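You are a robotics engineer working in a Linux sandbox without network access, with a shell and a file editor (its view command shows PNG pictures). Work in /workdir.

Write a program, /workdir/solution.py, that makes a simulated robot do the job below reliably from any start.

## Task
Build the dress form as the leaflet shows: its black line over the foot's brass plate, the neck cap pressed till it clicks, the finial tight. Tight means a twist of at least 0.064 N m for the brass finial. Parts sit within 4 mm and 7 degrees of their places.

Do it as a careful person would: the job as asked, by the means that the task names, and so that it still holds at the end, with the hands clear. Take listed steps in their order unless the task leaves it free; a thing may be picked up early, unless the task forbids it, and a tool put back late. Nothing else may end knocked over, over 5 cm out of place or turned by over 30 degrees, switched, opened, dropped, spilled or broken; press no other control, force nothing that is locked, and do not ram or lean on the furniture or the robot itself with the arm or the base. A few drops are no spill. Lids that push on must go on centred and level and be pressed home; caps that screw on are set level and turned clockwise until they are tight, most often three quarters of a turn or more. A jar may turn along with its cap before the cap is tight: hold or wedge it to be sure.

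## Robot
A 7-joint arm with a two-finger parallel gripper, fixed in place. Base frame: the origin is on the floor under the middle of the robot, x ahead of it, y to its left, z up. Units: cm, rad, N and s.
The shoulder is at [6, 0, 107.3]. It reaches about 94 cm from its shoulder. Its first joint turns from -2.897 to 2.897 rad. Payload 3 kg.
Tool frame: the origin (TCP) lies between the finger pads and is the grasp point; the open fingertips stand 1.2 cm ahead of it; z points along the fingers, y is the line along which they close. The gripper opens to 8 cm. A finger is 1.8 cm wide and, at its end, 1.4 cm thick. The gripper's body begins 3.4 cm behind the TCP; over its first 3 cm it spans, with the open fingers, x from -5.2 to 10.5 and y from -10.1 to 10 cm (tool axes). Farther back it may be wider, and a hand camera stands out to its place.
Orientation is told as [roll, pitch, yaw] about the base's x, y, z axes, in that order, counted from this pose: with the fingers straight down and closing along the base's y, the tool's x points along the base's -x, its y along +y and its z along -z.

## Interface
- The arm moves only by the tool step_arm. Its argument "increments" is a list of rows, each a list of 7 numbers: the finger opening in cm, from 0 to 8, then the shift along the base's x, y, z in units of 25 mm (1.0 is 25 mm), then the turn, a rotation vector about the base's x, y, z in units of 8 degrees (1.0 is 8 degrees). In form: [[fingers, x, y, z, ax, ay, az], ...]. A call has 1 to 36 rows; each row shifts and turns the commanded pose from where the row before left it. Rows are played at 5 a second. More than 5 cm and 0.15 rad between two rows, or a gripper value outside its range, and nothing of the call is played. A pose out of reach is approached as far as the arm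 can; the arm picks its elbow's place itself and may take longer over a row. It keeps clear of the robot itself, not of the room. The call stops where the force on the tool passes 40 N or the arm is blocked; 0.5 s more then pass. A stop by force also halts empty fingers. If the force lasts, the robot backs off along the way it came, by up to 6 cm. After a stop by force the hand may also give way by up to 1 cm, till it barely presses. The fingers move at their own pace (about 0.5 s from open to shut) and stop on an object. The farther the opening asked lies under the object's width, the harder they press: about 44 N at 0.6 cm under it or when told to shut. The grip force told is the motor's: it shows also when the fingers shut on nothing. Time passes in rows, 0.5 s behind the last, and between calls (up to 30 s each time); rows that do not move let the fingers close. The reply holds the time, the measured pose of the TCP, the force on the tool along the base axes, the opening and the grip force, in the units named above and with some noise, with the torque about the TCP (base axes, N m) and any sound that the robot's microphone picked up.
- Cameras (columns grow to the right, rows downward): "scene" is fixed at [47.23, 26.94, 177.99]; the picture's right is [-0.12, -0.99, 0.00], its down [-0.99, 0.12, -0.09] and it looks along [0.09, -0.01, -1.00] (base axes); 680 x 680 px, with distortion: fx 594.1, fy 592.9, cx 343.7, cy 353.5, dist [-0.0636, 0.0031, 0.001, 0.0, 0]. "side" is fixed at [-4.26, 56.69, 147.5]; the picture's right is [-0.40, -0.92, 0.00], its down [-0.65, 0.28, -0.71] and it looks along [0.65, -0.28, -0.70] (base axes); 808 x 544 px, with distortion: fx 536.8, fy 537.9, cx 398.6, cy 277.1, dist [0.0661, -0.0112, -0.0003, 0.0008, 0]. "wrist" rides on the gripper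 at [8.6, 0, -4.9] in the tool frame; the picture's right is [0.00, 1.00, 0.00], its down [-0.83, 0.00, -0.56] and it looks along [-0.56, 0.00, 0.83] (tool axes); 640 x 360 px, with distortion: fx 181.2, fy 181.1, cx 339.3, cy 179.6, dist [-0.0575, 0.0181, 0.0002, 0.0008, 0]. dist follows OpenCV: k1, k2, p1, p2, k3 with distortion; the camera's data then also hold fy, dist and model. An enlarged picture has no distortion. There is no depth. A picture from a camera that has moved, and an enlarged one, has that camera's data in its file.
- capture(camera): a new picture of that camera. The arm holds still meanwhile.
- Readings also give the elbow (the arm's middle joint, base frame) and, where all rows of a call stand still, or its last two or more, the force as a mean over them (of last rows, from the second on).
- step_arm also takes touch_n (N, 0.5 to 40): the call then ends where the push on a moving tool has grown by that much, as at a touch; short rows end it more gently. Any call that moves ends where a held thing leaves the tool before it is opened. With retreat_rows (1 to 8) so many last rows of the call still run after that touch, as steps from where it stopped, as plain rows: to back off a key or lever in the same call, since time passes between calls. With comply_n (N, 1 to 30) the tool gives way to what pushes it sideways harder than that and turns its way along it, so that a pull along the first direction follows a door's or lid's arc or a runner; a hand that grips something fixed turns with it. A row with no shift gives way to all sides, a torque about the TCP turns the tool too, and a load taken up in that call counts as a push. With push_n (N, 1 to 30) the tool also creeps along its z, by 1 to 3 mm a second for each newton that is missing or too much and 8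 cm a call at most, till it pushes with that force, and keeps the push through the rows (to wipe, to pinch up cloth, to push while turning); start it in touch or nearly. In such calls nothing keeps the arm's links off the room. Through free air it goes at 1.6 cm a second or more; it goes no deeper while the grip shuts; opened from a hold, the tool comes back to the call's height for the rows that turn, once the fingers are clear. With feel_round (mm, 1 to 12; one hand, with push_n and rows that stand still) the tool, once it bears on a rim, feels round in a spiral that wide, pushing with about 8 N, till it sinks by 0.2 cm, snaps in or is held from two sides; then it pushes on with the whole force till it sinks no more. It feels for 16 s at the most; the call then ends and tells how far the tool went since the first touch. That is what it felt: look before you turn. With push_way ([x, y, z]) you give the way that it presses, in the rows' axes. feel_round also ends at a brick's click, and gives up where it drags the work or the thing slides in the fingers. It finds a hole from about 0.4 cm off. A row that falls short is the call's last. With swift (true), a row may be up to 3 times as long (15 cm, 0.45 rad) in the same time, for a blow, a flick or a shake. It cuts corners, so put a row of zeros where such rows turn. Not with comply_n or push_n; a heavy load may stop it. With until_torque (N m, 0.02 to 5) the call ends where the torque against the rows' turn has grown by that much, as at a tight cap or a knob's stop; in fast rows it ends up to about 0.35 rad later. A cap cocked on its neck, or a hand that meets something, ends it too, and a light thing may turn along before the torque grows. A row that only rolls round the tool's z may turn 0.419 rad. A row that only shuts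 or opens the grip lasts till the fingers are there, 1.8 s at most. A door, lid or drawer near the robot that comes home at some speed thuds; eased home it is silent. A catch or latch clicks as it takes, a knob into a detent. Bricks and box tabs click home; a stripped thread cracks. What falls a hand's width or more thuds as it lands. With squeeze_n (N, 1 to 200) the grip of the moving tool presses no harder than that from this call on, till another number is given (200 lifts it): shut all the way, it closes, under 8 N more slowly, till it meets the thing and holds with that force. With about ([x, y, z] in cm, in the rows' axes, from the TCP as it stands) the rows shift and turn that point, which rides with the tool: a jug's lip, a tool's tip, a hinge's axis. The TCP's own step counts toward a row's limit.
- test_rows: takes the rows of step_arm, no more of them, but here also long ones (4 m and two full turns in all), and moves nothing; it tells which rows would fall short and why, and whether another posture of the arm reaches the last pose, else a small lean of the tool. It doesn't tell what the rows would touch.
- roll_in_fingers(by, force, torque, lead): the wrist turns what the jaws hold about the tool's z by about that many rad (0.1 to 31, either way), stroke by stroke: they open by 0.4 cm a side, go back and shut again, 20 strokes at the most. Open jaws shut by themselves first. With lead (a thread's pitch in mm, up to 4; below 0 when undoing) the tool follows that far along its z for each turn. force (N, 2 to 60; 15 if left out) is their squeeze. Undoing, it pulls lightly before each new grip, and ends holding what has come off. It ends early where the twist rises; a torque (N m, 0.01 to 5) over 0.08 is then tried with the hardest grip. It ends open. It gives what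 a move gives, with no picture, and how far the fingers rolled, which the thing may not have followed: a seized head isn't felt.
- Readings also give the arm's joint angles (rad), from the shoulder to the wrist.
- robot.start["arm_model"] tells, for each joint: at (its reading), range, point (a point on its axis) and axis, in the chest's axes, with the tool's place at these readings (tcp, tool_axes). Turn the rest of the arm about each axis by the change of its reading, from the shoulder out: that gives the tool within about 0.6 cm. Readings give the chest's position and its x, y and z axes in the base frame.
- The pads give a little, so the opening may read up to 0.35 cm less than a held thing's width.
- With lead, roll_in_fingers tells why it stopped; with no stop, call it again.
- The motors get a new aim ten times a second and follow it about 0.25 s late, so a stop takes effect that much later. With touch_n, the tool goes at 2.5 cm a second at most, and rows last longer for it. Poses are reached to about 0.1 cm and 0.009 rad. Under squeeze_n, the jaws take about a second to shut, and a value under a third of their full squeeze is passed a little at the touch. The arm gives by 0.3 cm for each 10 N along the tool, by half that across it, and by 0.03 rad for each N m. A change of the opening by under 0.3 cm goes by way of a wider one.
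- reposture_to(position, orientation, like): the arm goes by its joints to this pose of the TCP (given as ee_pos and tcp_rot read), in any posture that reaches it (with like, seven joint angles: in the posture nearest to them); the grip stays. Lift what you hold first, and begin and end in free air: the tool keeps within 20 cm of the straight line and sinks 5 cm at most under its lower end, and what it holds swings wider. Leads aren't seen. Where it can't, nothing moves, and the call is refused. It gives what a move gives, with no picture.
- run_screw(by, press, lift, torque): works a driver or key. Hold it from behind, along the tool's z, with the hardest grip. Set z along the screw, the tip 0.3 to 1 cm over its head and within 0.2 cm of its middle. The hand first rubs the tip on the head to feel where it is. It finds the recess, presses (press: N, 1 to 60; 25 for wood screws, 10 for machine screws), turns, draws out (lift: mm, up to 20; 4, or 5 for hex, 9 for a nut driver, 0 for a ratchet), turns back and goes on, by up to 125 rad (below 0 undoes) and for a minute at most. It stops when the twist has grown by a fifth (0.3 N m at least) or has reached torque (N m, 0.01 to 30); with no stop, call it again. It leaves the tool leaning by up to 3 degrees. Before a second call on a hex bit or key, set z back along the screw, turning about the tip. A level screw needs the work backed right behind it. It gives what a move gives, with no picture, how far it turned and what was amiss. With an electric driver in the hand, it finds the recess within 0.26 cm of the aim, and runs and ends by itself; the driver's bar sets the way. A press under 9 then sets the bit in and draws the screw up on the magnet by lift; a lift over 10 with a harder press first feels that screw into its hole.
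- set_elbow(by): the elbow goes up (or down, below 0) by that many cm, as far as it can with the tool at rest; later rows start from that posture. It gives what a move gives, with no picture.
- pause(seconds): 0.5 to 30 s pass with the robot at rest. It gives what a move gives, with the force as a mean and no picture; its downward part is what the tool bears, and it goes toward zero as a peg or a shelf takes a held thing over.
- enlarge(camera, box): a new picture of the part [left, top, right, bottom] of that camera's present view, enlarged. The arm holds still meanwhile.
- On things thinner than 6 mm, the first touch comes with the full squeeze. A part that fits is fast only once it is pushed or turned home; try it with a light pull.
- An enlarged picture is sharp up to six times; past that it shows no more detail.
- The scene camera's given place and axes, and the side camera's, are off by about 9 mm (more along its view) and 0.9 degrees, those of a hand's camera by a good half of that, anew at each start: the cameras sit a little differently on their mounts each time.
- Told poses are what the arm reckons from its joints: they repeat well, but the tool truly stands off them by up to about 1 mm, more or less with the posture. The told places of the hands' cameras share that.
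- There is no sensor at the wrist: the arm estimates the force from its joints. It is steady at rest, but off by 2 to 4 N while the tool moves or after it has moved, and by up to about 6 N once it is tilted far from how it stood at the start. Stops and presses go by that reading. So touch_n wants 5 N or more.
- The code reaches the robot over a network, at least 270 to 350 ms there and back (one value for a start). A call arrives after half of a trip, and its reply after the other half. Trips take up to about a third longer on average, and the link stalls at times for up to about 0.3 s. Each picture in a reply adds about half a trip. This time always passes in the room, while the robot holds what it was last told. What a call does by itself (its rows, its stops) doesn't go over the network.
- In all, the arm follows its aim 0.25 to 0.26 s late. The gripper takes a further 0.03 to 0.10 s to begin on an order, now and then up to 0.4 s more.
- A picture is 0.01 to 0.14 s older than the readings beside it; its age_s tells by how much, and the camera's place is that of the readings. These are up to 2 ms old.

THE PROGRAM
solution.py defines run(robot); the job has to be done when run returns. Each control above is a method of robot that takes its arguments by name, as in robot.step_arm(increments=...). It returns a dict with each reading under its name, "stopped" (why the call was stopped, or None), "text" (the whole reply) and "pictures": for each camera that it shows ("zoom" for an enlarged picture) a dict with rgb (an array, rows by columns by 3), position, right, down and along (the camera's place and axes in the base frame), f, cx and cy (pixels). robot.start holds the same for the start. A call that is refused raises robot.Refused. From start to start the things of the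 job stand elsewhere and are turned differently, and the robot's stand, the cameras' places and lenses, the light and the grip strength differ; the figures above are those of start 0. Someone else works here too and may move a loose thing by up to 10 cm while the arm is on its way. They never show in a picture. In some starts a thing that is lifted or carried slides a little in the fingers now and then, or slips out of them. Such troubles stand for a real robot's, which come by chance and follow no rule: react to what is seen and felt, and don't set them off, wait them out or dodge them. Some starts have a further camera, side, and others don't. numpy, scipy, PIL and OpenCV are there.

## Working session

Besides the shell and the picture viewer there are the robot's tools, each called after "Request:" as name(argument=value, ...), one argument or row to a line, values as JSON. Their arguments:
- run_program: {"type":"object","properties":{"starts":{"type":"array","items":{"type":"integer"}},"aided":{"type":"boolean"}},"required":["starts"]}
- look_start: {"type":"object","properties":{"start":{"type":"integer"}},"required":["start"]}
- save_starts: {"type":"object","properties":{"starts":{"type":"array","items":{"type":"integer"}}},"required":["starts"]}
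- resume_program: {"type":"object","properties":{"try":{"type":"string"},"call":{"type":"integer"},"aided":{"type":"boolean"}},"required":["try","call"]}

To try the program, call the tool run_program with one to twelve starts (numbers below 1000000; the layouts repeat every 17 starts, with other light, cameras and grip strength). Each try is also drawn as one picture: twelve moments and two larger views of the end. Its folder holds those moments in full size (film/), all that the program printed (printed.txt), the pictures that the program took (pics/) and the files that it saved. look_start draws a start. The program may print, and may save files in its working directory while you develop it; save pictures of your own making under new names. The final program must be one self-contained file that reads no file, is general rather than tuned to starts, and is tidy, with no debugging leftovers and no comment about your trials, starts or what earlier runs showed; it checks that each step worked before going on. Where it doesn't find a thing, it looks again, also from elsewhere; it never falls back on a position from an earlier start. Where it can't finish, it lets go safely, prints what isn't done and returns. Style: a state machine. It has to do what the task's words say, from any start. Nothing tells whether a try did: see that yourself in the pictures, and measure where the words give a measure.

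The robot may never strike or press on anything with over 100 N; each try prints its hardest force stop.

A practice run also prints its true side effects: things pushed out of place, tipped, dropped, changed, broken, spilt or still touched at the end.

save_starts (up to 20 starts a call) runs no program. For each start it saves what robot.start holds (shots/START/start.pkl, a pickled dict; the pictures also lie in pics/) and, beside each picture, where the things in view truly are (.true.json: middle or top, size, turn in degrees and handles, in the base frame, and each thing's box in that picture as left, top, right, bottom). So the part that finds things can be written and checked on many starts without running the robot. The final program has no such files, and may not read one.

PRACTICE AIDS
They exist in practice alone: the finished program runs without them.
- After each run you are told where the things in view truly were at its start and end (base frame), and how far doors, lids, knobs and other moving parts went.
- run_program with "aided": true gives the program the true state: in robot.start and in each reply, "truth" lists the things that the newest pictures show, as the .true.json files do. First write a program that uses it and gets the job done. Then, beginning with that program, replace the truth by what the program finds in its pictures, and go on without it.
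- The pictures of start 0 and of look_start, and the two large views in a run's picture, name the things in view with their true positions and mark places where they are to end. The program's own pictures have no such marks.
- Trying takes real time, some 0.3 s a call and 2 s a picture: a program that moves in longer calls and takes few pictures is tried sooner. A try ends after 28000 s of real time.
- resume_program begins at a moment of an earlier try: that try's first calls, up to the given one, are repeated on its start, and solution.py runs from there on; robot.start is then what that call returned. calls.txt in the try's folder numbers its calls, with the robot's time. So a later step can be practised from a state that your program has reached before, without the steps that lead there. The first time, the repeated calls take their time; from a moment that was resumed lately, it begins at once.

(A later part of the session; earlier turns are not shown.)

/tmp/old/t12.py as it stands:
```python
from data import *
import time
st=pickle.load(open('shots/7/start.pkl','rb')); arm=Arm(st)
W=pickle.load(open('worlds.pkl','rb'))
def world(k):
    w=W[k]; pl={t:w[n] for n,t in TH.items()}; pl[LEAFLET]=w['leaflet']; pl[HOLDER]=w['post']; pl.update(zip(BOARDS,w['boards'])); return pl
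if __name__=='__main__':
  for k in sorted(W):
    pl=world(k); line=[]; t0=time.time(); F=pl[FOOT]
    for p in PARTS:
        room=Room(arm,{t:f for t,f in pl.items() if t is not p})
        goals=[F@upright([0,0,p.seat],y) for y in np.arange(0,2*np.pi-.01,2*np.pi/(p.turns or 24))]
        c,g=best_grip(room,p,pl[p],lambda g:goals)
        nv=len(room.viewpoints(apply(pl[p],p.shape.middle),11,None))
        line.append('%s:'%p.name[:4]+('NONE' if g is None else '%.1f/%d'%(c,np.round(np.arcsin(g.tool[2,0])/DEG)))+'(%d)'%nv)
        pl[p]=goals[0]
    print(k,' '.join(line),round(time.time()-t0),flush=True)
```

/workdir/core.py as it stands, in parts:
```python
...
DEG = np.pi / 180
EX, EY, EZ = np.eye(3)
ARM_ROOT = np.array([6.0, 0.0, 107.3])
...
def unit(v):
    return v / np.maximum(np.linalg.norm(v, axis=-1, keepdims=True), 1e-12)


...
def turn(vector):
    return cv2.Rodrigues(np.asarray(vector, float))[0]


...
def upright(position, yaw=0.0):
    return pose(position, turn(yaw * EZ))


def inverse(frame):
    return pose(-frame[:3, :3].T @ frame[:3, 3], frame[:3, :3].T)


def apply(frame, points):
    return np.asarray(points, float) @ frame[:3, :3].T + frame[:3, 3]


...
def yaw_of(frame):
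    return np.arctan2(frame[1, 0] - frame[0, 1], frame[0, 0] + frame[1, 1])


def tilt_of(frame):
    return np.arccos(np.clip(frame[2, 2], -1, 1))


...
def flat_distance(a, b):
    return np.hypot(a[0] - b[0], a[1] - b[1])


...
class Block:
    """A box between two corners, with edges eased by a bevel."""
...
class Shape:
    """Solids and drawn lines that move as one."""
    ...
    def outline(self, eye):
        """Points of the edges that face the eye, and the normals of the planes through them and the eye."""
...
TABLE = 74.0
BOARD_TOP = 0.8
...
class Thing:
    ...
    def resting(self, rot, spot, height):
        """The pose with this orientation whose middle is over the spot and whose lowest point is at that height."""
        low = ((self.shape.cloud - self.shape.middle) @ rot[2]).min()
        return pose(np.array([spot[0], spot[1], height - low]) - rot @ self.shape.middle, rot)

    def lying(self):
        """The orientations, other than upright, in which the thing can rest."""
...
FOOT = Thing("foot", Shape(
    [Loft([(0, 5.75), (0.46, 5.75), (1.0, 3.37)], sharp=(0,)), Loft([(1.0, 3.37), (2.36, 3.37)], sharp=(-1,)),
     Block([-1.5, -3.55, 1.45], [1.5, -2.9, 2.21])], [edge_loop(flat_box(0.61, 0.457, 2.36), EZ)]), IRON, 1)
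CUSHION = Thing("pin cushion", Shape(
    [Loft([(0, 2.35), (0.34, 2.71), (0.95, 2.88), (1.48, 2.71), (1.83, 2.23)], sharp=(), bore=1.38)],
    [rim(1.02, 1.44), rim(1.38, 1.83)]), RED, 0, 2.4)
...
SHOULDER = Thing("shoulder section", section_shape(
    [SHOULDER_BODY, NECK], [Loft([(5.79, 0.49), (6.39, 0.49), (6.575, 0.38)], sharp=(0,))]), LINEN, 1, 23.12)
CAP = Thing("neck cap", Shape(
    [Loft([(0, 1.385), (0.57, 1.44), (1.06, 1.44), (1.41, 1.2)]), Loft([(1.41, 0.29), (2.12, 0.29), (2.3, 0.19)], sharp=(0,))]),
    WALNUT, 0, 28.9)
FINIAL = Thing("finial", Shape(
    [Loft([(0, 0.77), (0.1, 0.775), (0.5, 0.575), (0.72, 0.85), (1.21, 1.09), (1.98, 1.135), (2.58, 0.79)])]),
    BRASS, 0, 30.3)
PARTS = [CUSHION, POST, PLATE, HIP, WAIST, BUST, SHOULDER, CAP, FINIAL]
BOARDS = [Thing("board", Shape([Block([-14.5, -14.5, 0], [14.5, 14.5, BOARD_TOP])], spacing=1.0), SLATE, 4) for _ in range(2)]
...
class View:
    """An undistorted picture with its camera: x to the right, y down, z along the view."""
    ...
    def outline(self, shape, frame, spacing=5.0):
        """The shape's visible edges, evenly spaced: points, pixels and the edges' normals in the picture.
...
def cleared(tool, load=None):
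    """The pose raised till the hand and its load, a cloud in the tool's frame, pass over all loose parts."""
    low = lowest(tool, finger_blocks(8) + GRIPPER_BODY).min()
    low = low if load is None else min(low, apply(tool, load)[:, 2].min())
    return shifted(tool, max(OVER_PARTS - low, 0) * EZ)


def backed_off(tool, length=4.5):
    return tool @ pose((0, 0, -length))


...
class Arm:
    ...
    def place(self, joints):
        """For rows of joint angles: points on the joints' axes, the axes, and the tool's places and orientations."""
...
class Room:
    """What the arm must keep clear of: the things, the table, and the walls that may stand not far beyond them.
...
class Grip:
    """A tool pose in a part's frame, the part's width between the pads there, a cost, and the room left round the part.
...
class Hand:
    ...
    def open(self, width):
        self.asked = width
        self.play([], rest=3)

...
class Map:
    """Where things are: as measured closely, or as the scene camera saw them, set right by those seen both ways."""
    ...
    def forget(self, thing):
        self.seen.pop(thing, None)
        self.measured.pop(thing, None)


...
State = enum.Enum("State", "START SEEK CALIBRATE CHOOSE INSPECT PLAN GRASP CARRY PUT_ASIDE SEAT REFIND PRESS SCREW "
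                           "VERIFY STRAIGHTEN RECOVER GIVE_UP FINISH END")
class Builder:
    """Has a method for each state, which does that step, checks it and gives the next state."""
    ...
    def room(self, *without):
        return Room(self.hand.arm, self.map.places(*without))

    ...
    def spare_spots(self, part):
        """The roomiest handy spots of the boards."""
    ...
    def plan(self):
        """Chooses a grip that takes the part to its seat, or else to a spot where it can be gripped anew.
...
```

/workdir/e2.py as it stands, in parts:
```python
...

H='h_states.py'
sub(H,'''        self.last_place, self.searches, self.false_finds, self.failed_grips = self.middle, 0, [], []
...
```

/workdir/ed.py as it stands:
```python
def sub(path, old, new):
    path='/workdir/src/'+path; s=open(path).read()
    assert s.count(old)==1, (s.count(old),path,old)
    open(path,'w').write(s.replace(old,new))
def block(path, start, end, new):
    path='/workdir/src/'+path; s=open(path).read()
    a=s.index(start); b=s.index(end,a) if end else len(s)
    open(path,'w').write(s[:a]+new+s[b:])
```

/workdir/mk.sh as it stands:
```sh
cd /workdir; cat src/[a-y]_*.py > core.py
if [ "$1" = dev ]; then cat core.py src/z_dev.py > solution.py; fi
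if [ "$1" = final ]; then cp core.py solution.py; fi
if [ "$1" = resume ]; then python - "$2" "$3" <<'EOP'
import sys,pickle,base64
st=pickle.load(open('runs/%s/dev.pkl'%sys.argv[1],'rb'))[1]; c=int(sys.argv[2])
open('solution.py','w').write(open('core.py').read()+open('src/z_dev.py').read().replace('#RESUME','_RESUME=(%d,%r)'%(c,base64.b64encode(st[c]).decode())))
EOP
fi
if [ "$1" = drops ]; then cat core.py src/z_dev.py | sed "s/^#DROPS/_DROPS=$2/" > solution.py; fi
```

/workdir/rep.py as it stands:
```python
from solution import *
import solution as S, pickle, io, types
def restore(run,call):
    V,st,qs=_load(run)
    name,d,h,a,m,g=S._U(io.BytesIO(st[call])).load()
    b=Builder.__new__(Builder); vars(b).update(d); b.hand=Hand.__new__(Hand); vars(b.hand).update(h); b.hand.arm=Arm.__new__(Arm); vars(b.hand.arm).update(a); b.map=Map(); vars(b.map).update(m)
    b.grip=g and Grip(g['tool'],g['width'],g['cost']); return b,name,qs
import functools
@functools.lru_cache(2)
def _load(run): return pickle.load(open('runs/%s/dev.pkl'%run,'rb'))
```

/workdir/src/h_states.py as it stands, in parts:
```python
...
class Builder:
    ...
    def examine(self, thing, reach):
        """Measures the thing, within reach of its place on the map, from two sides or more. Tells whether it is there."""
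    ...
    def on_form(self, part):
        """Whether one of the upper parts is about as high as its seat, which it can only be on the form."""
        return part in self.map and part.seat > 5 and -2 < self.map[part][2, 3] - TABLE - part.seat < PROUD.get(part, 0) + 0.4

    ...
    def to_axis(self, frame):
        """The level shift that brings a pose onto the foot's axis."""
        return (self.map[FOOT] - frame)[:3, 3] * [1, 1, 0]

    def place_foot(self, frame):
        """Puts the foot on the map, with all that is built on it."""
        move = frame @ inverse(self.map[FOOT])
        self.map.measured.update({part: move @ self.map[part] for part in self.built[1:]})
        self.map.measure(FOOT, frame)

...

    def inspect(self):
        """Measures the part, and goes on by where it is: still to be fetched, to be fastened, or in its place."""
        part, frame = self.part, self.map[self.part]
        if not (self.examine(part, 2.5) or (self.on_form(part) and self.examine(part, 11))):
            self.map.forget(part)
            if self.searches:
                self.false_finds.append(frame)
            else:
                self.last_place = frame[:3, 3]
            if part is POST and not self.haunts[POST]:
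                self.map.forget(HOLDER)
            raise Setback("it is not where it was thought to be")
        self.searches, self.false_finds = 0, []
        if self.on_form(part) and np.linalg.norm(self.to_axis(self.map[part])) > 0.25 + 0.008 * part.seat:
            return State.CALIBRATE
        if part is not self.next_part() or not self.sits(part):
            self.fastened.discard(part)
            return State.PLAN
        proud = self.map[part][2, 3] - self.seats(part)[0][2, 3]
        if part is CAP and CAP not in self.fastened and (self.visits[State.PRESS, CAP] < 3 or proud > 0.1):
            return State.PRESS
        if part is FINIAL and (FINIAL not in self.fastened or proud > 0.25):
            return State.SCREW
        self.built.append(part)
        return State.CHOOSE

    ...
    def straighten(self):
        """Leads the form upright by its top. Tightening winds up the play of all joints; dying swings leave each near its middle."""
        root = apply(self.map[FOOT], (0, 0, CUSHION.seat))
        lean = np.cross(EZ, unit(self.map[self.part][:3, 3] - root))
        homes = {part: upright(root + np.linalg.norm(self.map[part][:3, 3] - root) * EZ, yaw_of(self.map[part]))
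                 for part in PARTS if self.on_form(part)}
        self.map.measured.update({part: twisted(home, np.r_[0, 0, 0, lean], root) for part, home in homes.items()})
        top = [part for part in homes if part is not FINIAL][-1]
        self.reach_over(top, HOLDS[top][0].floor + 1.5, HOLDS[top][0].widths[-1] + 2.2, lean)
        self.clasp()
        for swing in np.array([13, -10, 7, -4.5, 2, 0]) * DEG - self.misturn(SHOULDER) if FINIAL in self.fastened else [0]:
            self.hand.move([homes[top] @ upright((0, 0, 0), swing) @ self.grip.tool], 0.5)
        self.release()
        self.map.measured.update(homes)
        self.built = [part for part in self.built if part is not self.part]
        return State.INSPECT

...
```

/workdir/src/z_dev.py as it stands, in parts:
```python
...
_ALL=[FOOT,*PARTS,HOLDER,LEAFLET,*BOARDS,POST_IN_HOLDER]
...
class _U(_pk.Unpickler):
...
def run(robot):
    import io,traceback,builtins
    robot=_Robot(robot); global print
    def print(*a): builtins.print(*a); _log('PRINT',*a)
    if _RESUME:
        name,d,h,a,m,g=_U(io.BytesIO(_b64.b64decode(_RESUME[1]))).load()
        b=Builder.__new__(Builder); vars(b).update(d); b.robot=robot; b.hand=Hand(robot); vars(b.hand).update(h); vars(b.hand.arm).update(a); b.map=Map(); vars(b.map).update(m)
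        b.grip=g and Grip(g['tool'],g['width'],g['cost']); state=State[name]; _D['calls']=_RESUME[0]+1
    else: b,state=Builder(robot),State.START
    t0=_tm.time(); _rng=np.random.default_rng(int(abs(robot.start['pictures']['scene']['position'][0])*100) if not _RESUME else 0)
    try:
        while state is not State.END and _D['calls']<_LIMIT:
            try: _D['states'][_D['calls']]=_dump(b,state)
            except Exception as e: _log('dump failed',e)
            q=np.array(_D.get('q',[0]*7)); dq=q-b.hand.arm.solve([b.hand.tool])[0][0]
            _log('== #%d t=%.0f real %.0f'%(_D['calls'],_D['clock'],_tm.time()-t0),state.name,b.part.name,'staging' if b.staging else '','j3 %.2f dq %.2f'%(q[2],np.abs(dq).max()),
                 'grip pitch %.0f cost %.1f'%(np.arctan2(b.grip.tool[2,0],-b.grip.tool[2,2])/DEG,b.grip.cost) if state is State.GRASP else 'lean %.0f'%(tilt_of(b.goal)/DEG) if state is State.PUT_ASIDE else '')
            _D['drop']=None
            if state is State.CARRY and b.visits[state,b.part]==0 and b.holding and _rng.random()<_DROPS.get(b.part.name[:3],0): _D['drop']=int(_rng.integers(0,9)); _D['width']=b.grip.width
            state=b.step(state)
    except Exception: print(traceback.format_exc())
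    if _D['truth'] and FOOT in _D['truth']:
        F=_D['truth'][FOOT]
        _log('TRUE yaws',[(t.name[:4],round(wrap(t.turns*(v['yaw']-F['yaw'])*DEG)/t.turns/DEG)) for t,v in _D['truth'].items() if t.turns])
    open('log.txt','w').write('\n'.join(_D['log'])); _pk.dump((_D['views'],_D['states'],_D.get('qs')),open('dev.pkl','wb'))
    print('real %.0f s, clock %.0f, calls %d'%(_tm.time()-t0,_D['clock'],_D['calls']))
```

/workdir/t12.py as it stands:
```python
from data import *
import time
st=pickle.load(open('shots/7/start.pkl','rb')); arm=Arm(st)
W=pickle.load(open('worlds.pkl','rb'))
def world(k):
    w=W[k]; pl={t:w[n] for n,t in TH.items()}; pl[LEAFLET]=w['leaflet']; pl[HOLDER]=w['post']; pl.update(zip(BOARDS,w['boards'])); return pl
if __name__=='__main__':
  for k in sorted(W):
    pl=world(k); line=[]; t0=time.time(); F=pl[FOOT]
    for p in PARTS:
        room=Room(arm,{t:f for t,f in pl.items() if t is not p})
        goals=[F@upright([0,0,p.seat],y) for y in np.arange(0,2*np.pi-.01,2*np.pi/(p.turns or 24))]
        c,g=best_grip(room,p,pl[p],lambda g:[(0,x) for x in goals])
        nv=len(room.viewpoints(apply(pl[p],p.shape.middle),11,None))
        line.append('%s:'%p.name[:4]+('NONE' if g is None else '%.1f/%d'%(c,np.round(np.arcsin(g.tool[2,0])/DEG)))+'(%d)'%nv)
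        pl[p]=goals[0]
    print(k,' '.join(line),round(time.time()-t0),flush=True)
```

```bash
cd /workdir && grep -h "located finial\|GRASP finial" runs/020_start152/log.txt | cut -c1-200; cat > t26.py <<'EOF'
from t12 import *
import sys,types
rng=np.random.default_rng(int(sys.argv[1]))
def case(p,rot):
    k=int(rng.integers(17)); pl=world(k); F=pl[FOOT]
    b=Builder.__new__(Builder); b.hand=types.SimpleNamespace(arm=arm); b.map=Map(); b.built=[FOOT]; b.awkward=[]; b.failed_grips=[]; b.part=p; b.staging=False
    for q in PARTS[:PARTS.index(p)]: pl[q]=F@upright([0,0,q.seat]); b.built.append(q)
    src=pl.pop(p)[:3,3]
    for _ in range(100):
        u=rng.random(); spot=src*u+F[:3,3]*(1-u)+rng.normal(0,3,3)
        onb=any((np.abs(apply(inverse(pl[B]),spot)[:2])<14.5).all() for B in BOARDS)
        fr=p.resting(turn(rng.random()*7*EZ)@rot,spot,TABLE+BOARD_TOP*onb)
        if Room(arm,{t:f for t,f in pl.items() if t not in BOARDS}).tree.query(apply(fr,p.shape.cloud))[0].min()>0.5: break
    b.map.measured=dict(pl); room=b.room(); b.map.measured[p]=fr
    s=b.plan()
    near=min(((cKDTree(apply(f,t.shape.cloud)).query(apply(fr,p.shape.cloud))[0].min(),t.name) for t,f in pl.items() if t not in BOARDS))
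    info='%s t%.0f L%d onb %d dform %.0f r %.0f near %.1f %s'%(p.name[:5],tilt_of(rot)/DEG,k,onb,flat_distance(spot,F[:3,3]),flat_distance(spot,ARM_ROOT),*near)
    if s is State.GRASP: print(info,'OK','pinch' if b.grip.pinch else '',flush=True); return
    out=[]
    for ways in (grips_of,pinches_of):
        gs=list(ways(p,fr)); best=[]
        for g in gs:
            load=apply(inverse(g.tool),p.shape.cloud); t=fr@g.tool
            gaps,j,spare=room.gaps([t,backed_off(t),cleared(backed_off(t)),cleared(t,load)],g.opening)
            best.append((round(gaps.min(),2),round(spare.min(),2),int(gaps.argmin())))
        out.append('%d %s'%(len(gs),max(best,default=None)))
    print(info,'NONE',out,'spots',len(b.spare_spots(p)),flush=True)
for p in PARTS[1:]:
    for _ in range(6): L=p.lying(); case(p,L[int(rng.integers(len(L)))])
EOF
python t26.py 2 | sed 's/np.float64//g'
```

```text
   located finial [57.9  -2.44 75.34] tilt 88 err [-0.26 -0.26  0.3 ] yaw 0.0 tilt 88.2/90
== #319 t=685 real 1058 GRASP finial  j3 0.04 dq 0.02 grip pitch -72 cost 4.5
post t91 L4 onb 0 dform 11 r 62 near 0.8 foot OK 
post t89 L8 onb 1 dform 12 r 56 near 3.5 foot OK 
post t90 L11 onb 1 dform 12 r 58 near 2.2 holder OK 
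post t89 L1 onb 0 dform 12 r 78 near 2.0 foot NONE ['60 ((0.0), (0.61), 0)', '4 ((0.0), (0.68), 0)'] spots 2
post t90 L3 onb 1 dform 24 r 50 near 0.9 waist section NONE ['24 ((0.1), (0.64), 0)', '0 None'] spots 2
post t91 L5 onb 1 dform 15 r 61 near 3.5 holder OK 
oval  t140 L1 onb 0 dform 47 r 68 near 12.6 shoulder section OK pinch
oval  t140 L11 onb 1 dform 20 r 54 near 1.2 holder OK pinch
oval  t140 L8 onb 1 dform 27 r 58 near 7.7 waist section OK pinch
oval  t140 L7 onb 0 dform 44 r 52 near 5.5 shoulder section OK pinch
oval  t140 L10 onb 1 dform 22 r 70 near 1.6 leaflet OK pinch
oval  t140 L3 onb 1 dform 20 r 41 near 0.6 holder OK pinch
hip s t135 L10 onb 1 dform 25 r 71 near 2.9 finial NONE ['0 None', '0 None'] spots 2
hip s t103 L9 onb 1 dform 40 r 79 near 8.4 finial OK 
hip s t103 L4 onb 1 dform 15 r 56 near 5.2 leaflet OK 
hip s t96 L8 onb 1 dform 33 r 71 near 3.1 bust section NONE ['24 ((0.0), (0.91), 0)', '0 None'] spots 2
hip s t177 L1 onb 1 dform 11 r 74 near 3.0 foot OK pinch
hip s t146 L13 onb 1 dform 19 r 57 near 9.8 bust section OK pinch
waist t97 L1 onb 1 dform 13 r 73 near 0.6 holder NONE ['20 ((-0.92), (0.78), 0)', '0 None'] spots 2
waist t94 L15 onb 0 dform 8 r 53 near 1.1 foot OK pinch
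waist t89 L5 onb 1 dform 27 r 54 near 1.0 holder OK 
waist t94 L16 onb 1 dform 33 r 66 near 2.8 shoulder section OK pinch
waist t95 L3 onb 0 dform 10 r 60 near 2.5 foot OK pinch
waist t141 L15 onb 0 dform 22 r 45 near 11.4 holder OK pinch
bust  t68 L12 onb 0 dform 10 r 63 near 1.0 foot NONE ['52 ((0.0), (0.41), 0)', '0 None'] spots 2
bust  t86 L14 onb 0 dform 9 r 70 near 0.8 foot NONE ['28 ((-1.0), (-1.0), 0)', '28 ((-0.49), (0.3), 0)'] spots 2
bust  t135 L1 onb 1 dform 12 r 69 near 4.1 foot NONE ['0 None', '28 ((0.0), (0.97), 0)'] spots 2
bust  t68 L1 onb 0 dform 13 r 64 near 3.8 foot OK pinch
bust  t68 L2 onb 1 dform 28 r 55 near 11.2 neck cap OK 
bust  t86 L11 onb 0 dform 11 r 49 near 1.2 foot OK 
shoul t103 L13 onb 1 dform 34 r 64 near 1.3 leaflet OK 
shoul t107 L0 onb 1 dform 26 r 76 near 3.8 leaflet NONE ['16 ((0.0), (0.79), 0)', '0 None'] spots 2
shoul t107 L5 onb 1 dform 24 r 67 near 5.8 holder OK 
shoul t107 L10 onb 0 dform 11 r 66 near 1.5 foot NONE ['16 ((-0.7), (0.27), 0)', '0 None'] spots 2
shoul t107 L11 onb 1 dform 24 r 63 near 2.2 holder OK 
shoul t103 L0 onb 1 dform 30 r 78 near 6.2 leaflet OK 
neck  t102 L9 onb 1 dform 26 r 60 near 11.1 finial OK 
neck  t147 L8 onb 0 dform 11 r 65 near 4.2 foot NONE ['50 ((-1.0), (0.76), 0)', '168 ((0.0), (0.78), 3)'] spots 2
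neck  t147 L9 onb 1 dform 26 r 55 near 13.9 finial OK 
neck  t102 L12 onb 0 dform 11 r 49 near 3.8 foot OK 
neck  t147 L7 onb 0 dform 16 r 50 near 8.7 foot OK 
neck  t102 L9 onb 1 dform 25 r 54 near 14.8 finial OK 
finia t180 L12 onb 0 dform 8 r 54 near 1.6 foot OK 
finia t78 L6 onb 1 dform 17 r 74 near 6.1 leaflet OK 
finia t78 L4 onb 0 dform 15 r 43 near 8.2 foot OK 
finia t78 L14 onb 0 dform 19 r 50 near 12.1 foot OK 
finia t78 L0 onb 1 dform 20 r 78 near 9.0 leaflet OK pinch
finia t78 L15 onb 0 dform 11 r 45 near 4.8 foot OK pinch
```

```bash
cd /workdir && python - <<'EOF'
from ed import *
sub('z_dev.py',"b.grip=g and Grip(g['tool'],g['width'],g['cost']); state=State[name]","b.grip=g and Grip(g['tool'],g['width'],g['cost']); g and vars(b.grip).update(g); vars(b).setdefault('refound',False); state=State[name]")
sub('z_dev.py',"""'grip pitch %.0f cost %.1f'%(np.arctan2(b.grip.tool[2,0],-b.grip.tool[2,2])/DEG,b.grip.cost)""","""'grip pitch %.0f cost %.1f%s'%(b.grip.pitch/DEG,b.grip.cost,' PINCH'*b.grip.pinch)""")
s=open('rep.py').read().replace("b.grip=g and Grip(g['tool'],g['width'],g['cost']);","b.grip=g and Grip(g['tool'],g['width'],g['cost']); g and vars(b.grip).update(g); vars(b).setdefault('refound',False);"); open('rep.py','w').write(s)
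EOF
sh mk.sh resume 021_start159 734 && python -c "import solution" && tail -3 runs/021_start159/calls.txt; sed -n 730,738p runs/021_start159/calls.txt | cut -c1-200
```

```text
936 1802.0 s enlarge
937 1807.8 s step_arm
938 1810.4 s step_arm
730 1446.0 s step_arm
731 1448.8 s step_arm
732 1465.8 s step_arm
733 1467.8 s step_arm
734 1469.6 s step_arm
735 1471.4 s step_arm
736 1471.7 s enlarge
737 1475.5 s step_arm
738 1475.8 s enlarge
```

Request:
resume_program(
  try="021_start159",
  call=734,
  aided=true,
)

```text
start 159: the program ran to its end; ended at 1828 s after 222 calls; force stops 0; side effects: none; picture: runs/022_start159/film.png
truly, at the start (base frame, cm): dress form foot middle [58.5, 36.3, 75.2], turned 59.0 degrees; pin cushion middle [40.7, 59.7, 75.7], turned 1.0 degrees; turned post middle [43.6, 45.0, 79.6], turned -45.0 degrees; oval plate middle [34.7, 34.0, 76.2], turned 165.0 degrees; hip section middle [58.5, 5.8, 77.8], turned -36.0 degrees; waist section middle [48.5, 52.9, 78.1], turned 56.0 degrees; bust section middle [45.4, 19.8, 77.1], turned 11.0 degrees; shoulder section middle [42.2, 70.6, 77.7], turned -43.0 degrees; neck cap middle [84.8, 4.1, 75.9], turned 155.0 degrees; brass finial middle [74.8, 31.9, 76.2], turned -123.0 degrees; dress form parts board middle [38.0, 50.7, 75.2], turned -45.0 degrees
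truly, at the end (base frame, cm): dress form foot middle [58.5, 36.3, 75.2], turned 59.0 degrees; pin cushion middle [58.5, 36.2, 77.3], turned 74.0 degrees; turned post middle [58.9, 36.4, 79.6], turned 59.0 degrees; oval plate middle [59.4, 36.5, 84.2], turned -121.0 degrees; hip section middle [59.9, 36.8, 87.0], turned 59.0 degrees; waist section middle [61.1, 36.9, 91.5], turned 59.0 degrees; bust section middle [62.4, 36.9, 95.7], turned 60.0 degrees; shoulder section middle [63.1, 37.3, 100.1], turned 59.0 degrees; neck cap middle [63.8, 37.5, 103.8], turned -71.0 degrees; brass finial middle [64.2, 37.6, 106.0], turned -107.0 degrees
finial, inspect: it is not where it was thought to be
finial, inspect: it is not where it was thought to be
finial, inspect: it is not where it was thought to be
finial, inspect: it is not where it was thought to be
finial, inspect: it is not where it was thought to be
finial, inspect: it is not where it was thought to be
finial, seek: no clear way
finial, inspect: it is not where it was thought to be
finial, seek: no clear way
Not done: the finial, the black line over the brass plate
real 397 s, clock 1828, calls 956
```

```bash
cd /workdir && head -40 runs/022_start159/log.txt | cut -c1-200; cat > vw.py <<'EOF'
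from rep import *
import sys
def view_of(v):
    rgb=cv2.imdecode(v['jpg'],1)[:,:,::-1]
    w=View(dict(rgb=np.ascontiguousarray(rgb),f=v['f'],cx=v['centre'][0],cy=v['centre'][1]),v['camera'],v['tool'])
    w.covers=[(S._ALL[c[0]].shape if isinstance(c[0],int) else Shape([Block(*b) for b in c]),f) for c,f in v['covers']]
    return w
if __name__=='__main__':
    V=pickle.load(open('runs/%s/dev.pkl'%sys.argv[1],'rb'))[0]; a,z=int(sys.argv[2]),int(sys.argv[3]); ims=[]
    for v in V:
        if a<=v['call']<=z:
            w=view_of(v); im=cv2.imdecode(v['jpg'],1); t=S._ALL[v['thing']]
            for p in w.outline(t.shape,v['frame'])[1]: cv2.circle(im,tuple(int(x) for x in p),1,(0,255,0),-1)
            s=min(480/im.shape[1],320/im.shape[0]); im=cv2.resize(im,None,fx=s,fy=s); c=np.zeros((320,480,3),np.uint8); c[:im.shape[0],:im.shape[1]]=im
            cv2.putText(c,'%d %s %s'%(v['call'],v['tag'],t.name),(4,14),0,0.5,(0,0,255),1); ims.append(c)
    ims=ims[:9]; ims+=[0*ims[0]]*(-len(ims)%3)
    cv2.imwrite('v/vw.png',np.vstack([np.hstack(ims[i:i+3]) for i in range(0,len(ims),3)]))
EOF
python vw.py 022_start159 0 750
```

```text
== #735 t=0 real 0 INSPECT finial  j3 0.00 dq 1.61 
   recognise finial 0.47 [0.47] moved [ 0.25 -0.83  0.2 ] err [-3.03 -1.46  0.43] yaw 0.0 tilt 10.8/7 cpu 0.1
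   recognise finial 0.15 [0.16 0.14] moved [-0.06  1.66  0.14] err [-3.51 -0.7   0.58] yaw 0.0 tilt 24.0/9 cpu 0.2
   recognise finial 0.39 [0.39] moved [1.59 8.65 0.19] err [-3.43  7.41  0.51] yaw 0.0 tilt 26.5/10 cpu 0.2
   recognise finial 0.25 [0.47 0.03] moved [1.76 0.06 0.29] err [-3.83 -1.81  0.67] yaw 0.0 tilt 29.3/12 cpu 0.2
PRINT finial, inspect: it is not where it was thought to be
== #744 t=1485 real 30 RECOVER finial  j3 -0.01 dq 0.01 
== #745 t=1487 real 31 CHOOSE finial  j3 -0.01 dq 0.01 
== #745 t=1487 real 31 SEEK finial  j3 -0.01 dq 0.01 
   located finial [24.53 -5.38 74.41] tilt 15 err [-39.43 -43.23 -30.35] yaw 0.0 tilt 15.2/12
== #761 t=1501 real 60 INSPECT finial  j3 -0.09 dq 0.12 
   recognise finial 0.42 [0.42] moved [-0.63  3.31  2.04] err [-38.1  -39.77 -30.73] yaw 0.0 tilt 156.9/12 cpu 0.7
   recognise finial 0.22 [0.28 0.17] moved [ 2.   -2.4   0.43] err [-35.21 -45.3  -30.05] yaw 0.0 tilt 30.3/12 cpu 1.1
PRINT finial, inspect: it is not where it was thought to be
== #768 t=1527 real 79 RECOVER finial  j3 0.19 dq 0.19 
== #770 t=1531 real 82 CHOOSE finial  j3 0.19 dq 0.19 
== #770 t=1531 real 82 SEEK finial  j3 0.19 dq 0.19 
   located finial
== #783 t=1544 real 98 INSPECT finial  j3 0.13 dq 0.13 
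   recognise finial 0.23 [0.23] moved [-1.47  0.79 -0.11] err [-41.25  16.47 -30.92] yaw 0.0 tilt 76.0/12 cpu 0.8
   recognise finial 0.15 [0.28 0.03] moved [-1.92 -2.04  0.42] err [-41.27  13.47 -29.71] yaw 0.0 tilt 39.7/12 cpu 1.1
PRINT finial, inspect: it is not where it was thought to be
== #793 t=1565 real 114 RECOVER finial  j3 0.17 dq 0.16 
== #795 t=1569 real 117 CHOOSE finial  j3 0.15 dq 0.15 
== #795 t=1569 real 117 SEEK finial  j3 0.15 dq 0.15 
   located finial
== #808 t=1581 real 141 INSPECT finial  j3 -0.02 dq 0.02 
   recognise finial 0.26 [0.26] moved [-1.74  2.23 -0.07] err [-7.08  0.91 -0.31] yaw 0.0 tilt 3.8/12 cpu 0.1
   recognise finial 0.24 [0.38 0.1 ] moved [2.85 0.66 0.22] err [-3.02 -1.22 -0.2 ] yaw 0.0 tilt 32.2/12 cpu 0.2
   recognise finial 0.40 [0.4] moved [1.54 0.37 0.17] err [-3.4  -1.46 -0.23] yaw 0.0 tilt 29.8/12 cpu 0.2
   recognise finial 0.22 [0.34 0.1 ] moved [1.68 7.63 0.18] err [-4.13  6.69 -0.2 ] yaw 0.0 tilt 27.5/12 cpu 0.2
PRINT finial, inspect: it is not where it was thought to be
== #825 t=1621 real 167 RECOVER finial  j3 0.07 dq 0.08 
== #826 t=1623 real 168 CHOOSE finial  j3 0.07 dq 0.08 
== #826 t=1623 real 168 SEEK finial  j3 0.07 dq 0.08 
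   located finial
== #833 t=1627 real 178 INSPECT finial  j3 0.02 dq 0.02 
   recognise finial 0.24 [0.24] moved [-2.59 -0.71  0.13] err [-42.28  15.13 -30.95] yaw 0.0 tilt 88.3/12 cpu 0.8
   recognise finial 0.16 [0.29 0.03] moved [-2.15 -2.14  0.32] err [-41.5   13.37 -29.82] yaw 0.0 tilt 39.9/12 cpu 1.3
PRINT finial, inspect: it is not where it was thought to be
```

View /workdir/v/vw.png

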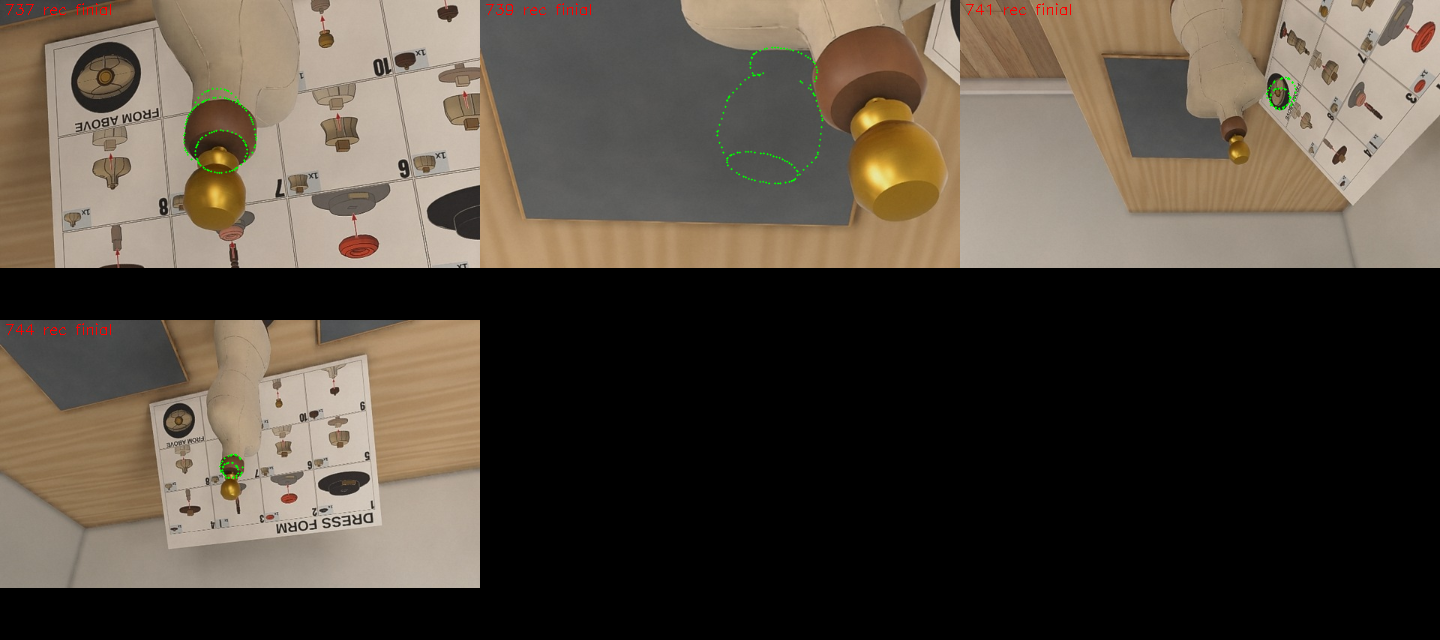

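```bash
cd /workdir && python - <<'EOF'
from ed import *
H='h_states.py'
block(H,'    def inspect(self):','            self.map.forget(part)\n','''    def inspect(self):
        """Measures the part, and goes on by where it is: still to be fetched, to be fastened, or in its place."""
        part, frame = self.part, self.map[self.part]
        found = self.examine(part, 2.5)
        witness = part if found else min(part, SHOULDER, key=PARTS.index)
        if self.on_form(part) and (found or self.examine(witness, 11)) and self.astray(witness) > 0:
            return State.CALIBRATE
        if not found:
''')
sub(H,'''        if self.on_form(part) and np.linalg.norm(self.to_axis(self.map[part])) > 0.25 + 0.008 * part.seat:
            return State.CALIBRATE
''','')
sub(H,'''    def place_foot(self, frame):
''','''    def astray(self, part):
        """How much farther a part on the form stands from the foot's axis than the play of the joints explains."""
        return np.linalg.norm(self.to_axis(self.map[part])) - 0.25 - 0.008 * part.seat

    def place_foot(self, frame):
''')
sub(H,'''        root = apply(self.map[FOOT], (0, 0, CUSHION.seat))
        lean = np.cross(EZ, unit(self.map[self.part][:3, 3] - root))
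        homes = {part: upright(root + np.linalg.norm(self.map[part][:3, 3] - root) * EZ, yaw_of(self.map[part]))
                 for part in PARTS if self.on_form(part)}
''','''        root, form = apply(self.map[FOOT], (0, 0, CUSHION.seat)), list(filter(self.on_form, PARTS))
        lean = np.cross(EZ, unit(self.map[max(form, key=self.astray)][:3, 3] - root))
        homes = {part: upright(root + np.linalg.norm(self.map[part][:3, 3] - root) * EZ, yaw_of(self.map[part])) for part in form}
''')
sub(H,'''        top = [part for part in homes if part is not FINIAL][-1]
''','''        top = min(form[-1], CAP, key=PARTS.index)
''')
EOF
grep -n -A22 "def inspect" src/h_states.py; sh mk.sh resume 021_start159 734
```

```text
314:    def inspect(self):
315-        """Measures the part, and goes on by where it is: still to be fetched, to be fastened, or in its place."""
316-        part, frame = self.part, self.map[self.part]
317-        found = self.examine(part, 2.5)
318-        witness = part if found else min(part, SHOULDER, key=PARTS.index)
319-        if self.on_form(part) and (found or self.examine(witness, 11)) and self.astray(witness) > 0:
320-            return State.CALIBRATE
321-        if not found:
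322-            self.map.forget(part)
323-            if self.searches:
324-                self.false_finds.append(frame)
325-            else:
326-                self.last_place = frame[:3, 3]
327-            if part is POST and not self.haunts[POST]:
328-                self.map.forget(HOLDER)
329-            raise Setback("it is not where it was thought to be")
330-        self.searches, self.false_finds = 0, []
331-        if part is not self.next_part() or not self.sits(part):
332-            self.fastened.discard(part)
333-            return State.PLAN
334-        proud = self.map[part][2, 3] - self.seats(part)[0][2, 3]
335-        if part is CAP and CAP not in self.fastened and (self.visits[State.PRESS, CAP] < 3 or proud > 0.1):
336-            return State.PRESS
```

Request:
resume_program(
  try="021_start159",
  call=734,
  aided=true,
)

```text
start 159: the program ran to its end; ended at 1822 s after 221 calls; force stops 0; side effects: none; picture: runs/023_start159/film.png
truly, at the start (base frame, cm): dress form foot middle [58.5, 36.3, 75.2], turned 59.0 degrees; pin cushion middle [40.7, 59.7, 75.7], turned 1.0 degrees; turned post middle [43.6, 45.0, 79.6], turned -45.0 degrees; oval plate middle [34.7, 34.0, 76.2], turned 165.0 degrees; hip section middle [58.5, 5.8, 77.8], turned -36.0 degrees; waist section middle [48.5, 52.9, 78.1], turned 56.0 degrees; bust section middle [45.4, 19.8, 77.1], turned 11.0 degrees; shoulder section middle [42.2, 70.6, 77.7], turned -43.0 degrees; neck cap middle [84.8, 4.1, 75.9], turned 155.0 degrees; brass finial middle [74.8, 31.9, 76.2], turned -123.0 degrees; dress form parts board middle [38.0, 50.7, 75.2], turned -45.0 degrees
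truly, at the end (base frame, cm): dress form foot middle [58.5, 36.3, 75.2], turned 59.0 degrees; pin cushion middle [58.5, 36.2, 77.3], turned 74.0 degrees; turned post middle [58.9, 36.4, 79.6], turned 59.0 degrees; oval plate middle [59.4, 36.5, 84.2], turned -121.0 degrees; hip section middle [59.9, 36.8, 87.0], turned 59.0 degrees; waist section middle [61.1, 36.9, 91.5], turned 59.0 degrees; bust section middle [62.4, 36.9, 95.7], turned 60.0 degrees; shoulder section middle [63.1, 37.3, 100.1], turned 59.0 degrees; neck cap middle [63.8, 37.5, 103.8], turned -71.0 degrees; brass finial middle [64.2, 37.6, 106.0], turned -107.0 degrees
finial, inspect: it is not where it was thought to be
finial, inspect: it is not where it was thought to be
finial, inspect: it is not where it was thought to be
finial, inspect: it is not where it was thought to be
finial, inspect: it is not where it was thought to be
finial, inspect: it is not where it was thought to be
finial, inspect: it is not where it was thought to be
finial, seek: no clear way
finial, seek: no clear way
Not done: the finial, the black line over the brass plate
real 378 s, clock 1822, calls 955
```

```bash
cd /workdir && head -12 runs/023_start159/log.txt | cut -c1-200;  python vw.py 023_start159 738 750
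```

```text
== #735 t=0 real 0 INSPECT finial  j3 0.00 dq 1.61 
   recognise finial 0.50 [0.5] moved [ 0.86 -0.85  0.35] err [-2.89 -1.42  0.39] yaw 0.0 tilt 33.6/7 cpu 0.1
   recognise finial 0.15 [0.19 0.12] moved [-1.11  1.71  0.56] err [-4.69  0.1   1.08] yaw 0.0 tilt 30.2/9 cpu 0.2
   recognise shoulder section 0.29 [0.29] moved [3.96 9.68 0.13] err [0.05 8.23 0.26] yaw -107.8 tilt 8.3/10 cpu 0.4
   recognise shoulder section 0.36 [0.41 0.3 ] moved [ 3.72  0.03 -0.05] err [-0.31 -0.6   0.17] yaw -43.2 tilt 11.3/12 cpu 0.5
PRINT finial, inspect: it is not where it was thought to be
== #744 t=1485 real 29 RECOVER finial  j3 -0.00 dq 0.00 
== #745 t=1487 real 30 CHOOSE finial  j3 -0.00 dq 0.00 
== #745 t=1487 real 30 SEEK finial  j3 -0.00 dq 0.00 
   located finial [24.53 -5.41 74.41] tilt 15 err [-39.42 -43.25 -30.35] yaw 0.0 tilt 14.9/12
== #761 t=1502 real 58 INSPECT finial  j3 -0.04 dq 0.05 
   recognise finial 0.34 [0.34] moved [-0.39  1.11  0.7 ] err [-37.6  -41.66 -29.78] yaw 0.0 tilt 29.3/12 cpu 0.7
```

View /workdir/v/vw.png

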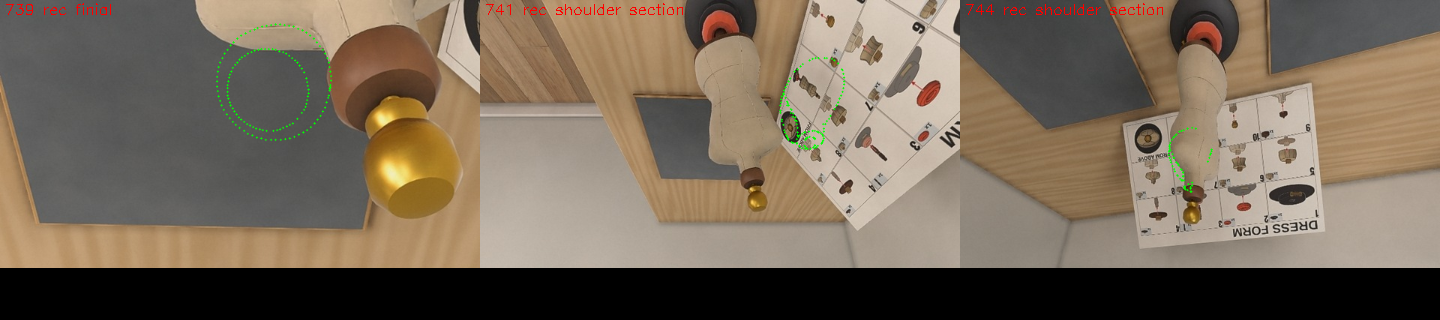

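```bash
cd /workdir && cat src/b_solids.py
```

```text
# ---------------------------------------------------------------- solids

def edge_line(start, end, normal_a, normal_b, spacing=0.12):
    """Samples of a straight edge, as rows of point, tangent and the normals of its two faces."""
    start, end = np.asarray(start, float), np.asarray(end, float)
    length = np.linalg.norm(end - start)
    count = int(np.clip(length / spacing, 2, 40))
    margin = min(0.1 / length, 0.25)
    points = start + np.linspace(margin, 1 - margin, count)[:, None] * (end - start)
    return np.stack(np.broadcast_arrays(points, unit(end - start), np.asarray(normal_a, float),
                                        np.asarray(normal_b, float)), axis=1)


def edge_loop(corners, normal):
    """Samples of a closed outline drawn on a flat face."""
    return np.concatenate([edge_line(a, b, normal, normal) for a, b in zip(corners, np.roll(corners, 1, axis=0))])


class Block:
    """A box between two corners, with edges eased by a bevel."""
    skin = None

    def __init__(self, low, high, bevel=0.0, rooted=False):
        self.low, self.high = np.minimum(low, high).astype(float), np.maximum(low, high).astype(float)
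        middle, half = (self.low + self.high) / 2, (self.high - self.low) / 2
        lines = []
        for k, sign_i, sign_j in itertools.product(range(3), (-1, 1), (-1, 1)):
            along, a, b = np.eye(3)[k], sign_i * np.eye(3)[k - 1], sign_j * np.eye(3)[k - 2]
            at_root = rooted and a[2] + b[2] < 0
            point = middle + (a + b) * (half - (0 if at_root else bevel))
            faces = (a + b + EZ,) * 2 if at_root else (a, b)
            lines.append(edge_line(point - along * half, point + along * half, *faces))
        self.edges = np.concatenate(lines)

    def contains(self, points, margin):
        return np.all((points > self.low + margin) & (points < self.high - margin), axis=-1)

    def cloud(self, spacing):
        ticks = [np.linspace(a, b, int(np.ceil((b - a) / spacing)) + 1) for a, b in zip(self.low, self.high)]
        grid = np.stack(np.meshgrid(*ticks), axis=-1).reshape(-1, 3)
        return grid[~self.contains(grid, 1e-6)]


class Loft:
    """A body of oval rings (z, half width, half depth, shift along y), listed from bottom to top.

    Round rings are given as (z, radius); a power over 2 makes the ovals squarer. The rings named in sharp
    show as edges; bore is the radius of a hole along the axis.
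    """
    ANGLES = np.linspace(0, 2 * np.pi, 72, endpoint=False)

    def __init__(self, rings, sharp=(0, -1), bore=0.0, power=2.0):
        rings = np.array([(r[0], r[1], r[1], 0) if len(r) == 2 else (*r, 0)[:4] for r in rings], float)
        self.rings, self.bore, self.power = rings, bore, power
        points, normals, firsts, lasts = [], [], [], []
        for lower, upper in zip(rings, rings[1:]):
            count = int(np.linalg.norm(upper - lower) / 0.17) + 2
            band, tangents = self.circles(np.linspace(lower, upper, count))
            points.append(band)
            normals.append(unit(np.cross(tangents, band[-1] - band[0])))
            firsts.append(normals[-1][0])
            lasts.append(normals[-1][-1])
        self.skin = np.concatenate(points), np.concatenate(normals)
        circles, tangents = self.circles(rings)
        below, above = [-EZ] + lasts, firsts + [EZ]
        self.edges = np.concatenate([np.zeros((0, 4, 3))] + [
            np.stack(np.broadcast_arrays(circles[i], unit(tangents[i]), below[i], above[i]), axis=1) for i in sharp])

    def circles(self, rings):
        z, a, b, y = (column[:, None] for column in rings.T)
        cos, sin = np.cos(self.ANGLES), np.sin(self.ANGLES)
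        swell = (np.abs(cos) ** self.power + np.abs(sin) ** self.power) ** (-1 / self.power)
        points = np.stack(np.broadcast_arrays(a * swell * cos, y + b * swell * sin, z), axis=-1)
        return points, np.roll(points, -1, axis=1) - np.roll(points, 1, axis=1)

    def ring_at(self, z):
        return [np.interp(z, self.rings[:, 0], self.rings[:, k]) for k in (1, 2, 3)]

    def contains(self, points, margin):
        x, y, z = np.moveaxis(points, -1, 0)
        a, b, shift = self.ring_at(z)
        inside = np.abs(x / (a - margin)) ** self.power + np.abs((y - shift) / (b - margin)) ** self.power < 1
        if self.bore:
            inside &= np.hypot(x, y) > self.bore + margin
        return inside & (z > self.rings[0, 0] + margin) & (z < self.rings[-1, 0] - margin)

    def cloud(self, spacing):
        points = self.skin[0].reshape(-1, 3)
        ends = [self.circles(self.rings[[0, -1]] * [1, k, k, 1])[0].reshape(-1, 3) for k in (0.1, 0.4, 0.7)]
        points = np.concatenate([self.circles(self.rings[[0, -1]])[0].reshape(-1, 3), points] + ends)
        return points[np.unique(np.round(points / spacing), axis=0, return_index=True)[1]]

    def horizon(self, eye):
        """The points where rays from the eye graze the skin, with the skin's normals there."""
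        points, normals = self.skin
        facing = np.einsum("ijk,ijk->ij", normals, eye - points)
        found = []
        for axis in (0, 1):
            i, j = np.nonzero(facing * np.roll(facing, -1, axis) < 0)
            if axis == 0:
                i, j = i[i < len(facing) - 1], j[i < len(facing) - 1]
            after = (i + 1, j) if axis == 0 else (i, (j + 1) % facing.shape[1])
            share = (facing[i, j] / (facing[i, j] - facing[after]))[:, None]
            found.append([(1 - share) * grid[i, j] + share * grid[after] for grid in (points, normals)])
        return np.concatenate([f[0] for f in found]), unit(np.concatenate([f[1] for f in found]))


class Shape:
    """Solids and drawn lines that move as one."""
    RAY_STEPS = np.cumsum(np.geomspace(0.12, 0.9, 26))

    def __init__(self, solids, marks=(), spacing=0.6):
        self.solids = solids
        self.edges = np.concatenate([s.edges for s in solids] + list(marks))
        self.cloud = np.concatenate([s.cloud(spacing) for s in solids])
        self.low, self.high = self.cloud.min(axis=0), self.cloud.max(axis=0)
        self.middle = np.array([0, 0, (self.low[2] + self.high[2]) / 2])
        self.width = (self.high - self.low)[:2].min()
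        self.radius = np.linalg.norm(self.cloud - self.middle, axis=1).max()

    def hides(self, points, eye):
        """Whether this shape lies between the points and the eye, all in its own frame."""
        rays = unit(eye - points)
        nearest = np.einsum("ij,ij->i", self.middle - points, rays)
        gap = np.linalg.norm(points + nearest[:, None] * rays - self.middle, axis=1)
        near = np.flatnonzero((gap < self.radius) & (nearest > -self.radius))
        begin = np.maximum(nearest[near] - self.radius, 0)
        samples = points[near, None] + (begin[:, None] + self.RAY_STEPS)[..., None] * rays[near, None]
        hidden = np.zeros(len(points), bool)
        for solid in self.solids:
            hidden[near] |= solid.contains(samples, 0.03).any(axis=1)
        return hidden

    def outline(self, eye):
        """Points of the edges that face the eye, and the normals of the planes through them and the eye."""
        point, tangent, face_a, face_b = np.moveaxis(self.edges, 1, 0)
        ray = unit(eye - point)
        shown = np.maximum(np.einsum("ij,ij->i", face_a, ray), np.einsum("ij,ij->i", face_b, ray)) > 0.05
        found = [(point[shown], unit(np.cross(tangent[shown], ray[shown])))]
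        found += [s.horizon(eye) for s in self.solids if s.skin is not None]
        return np.concatenate([f[0] for f in found]), np.concatenate([f[1] for f in found])
```

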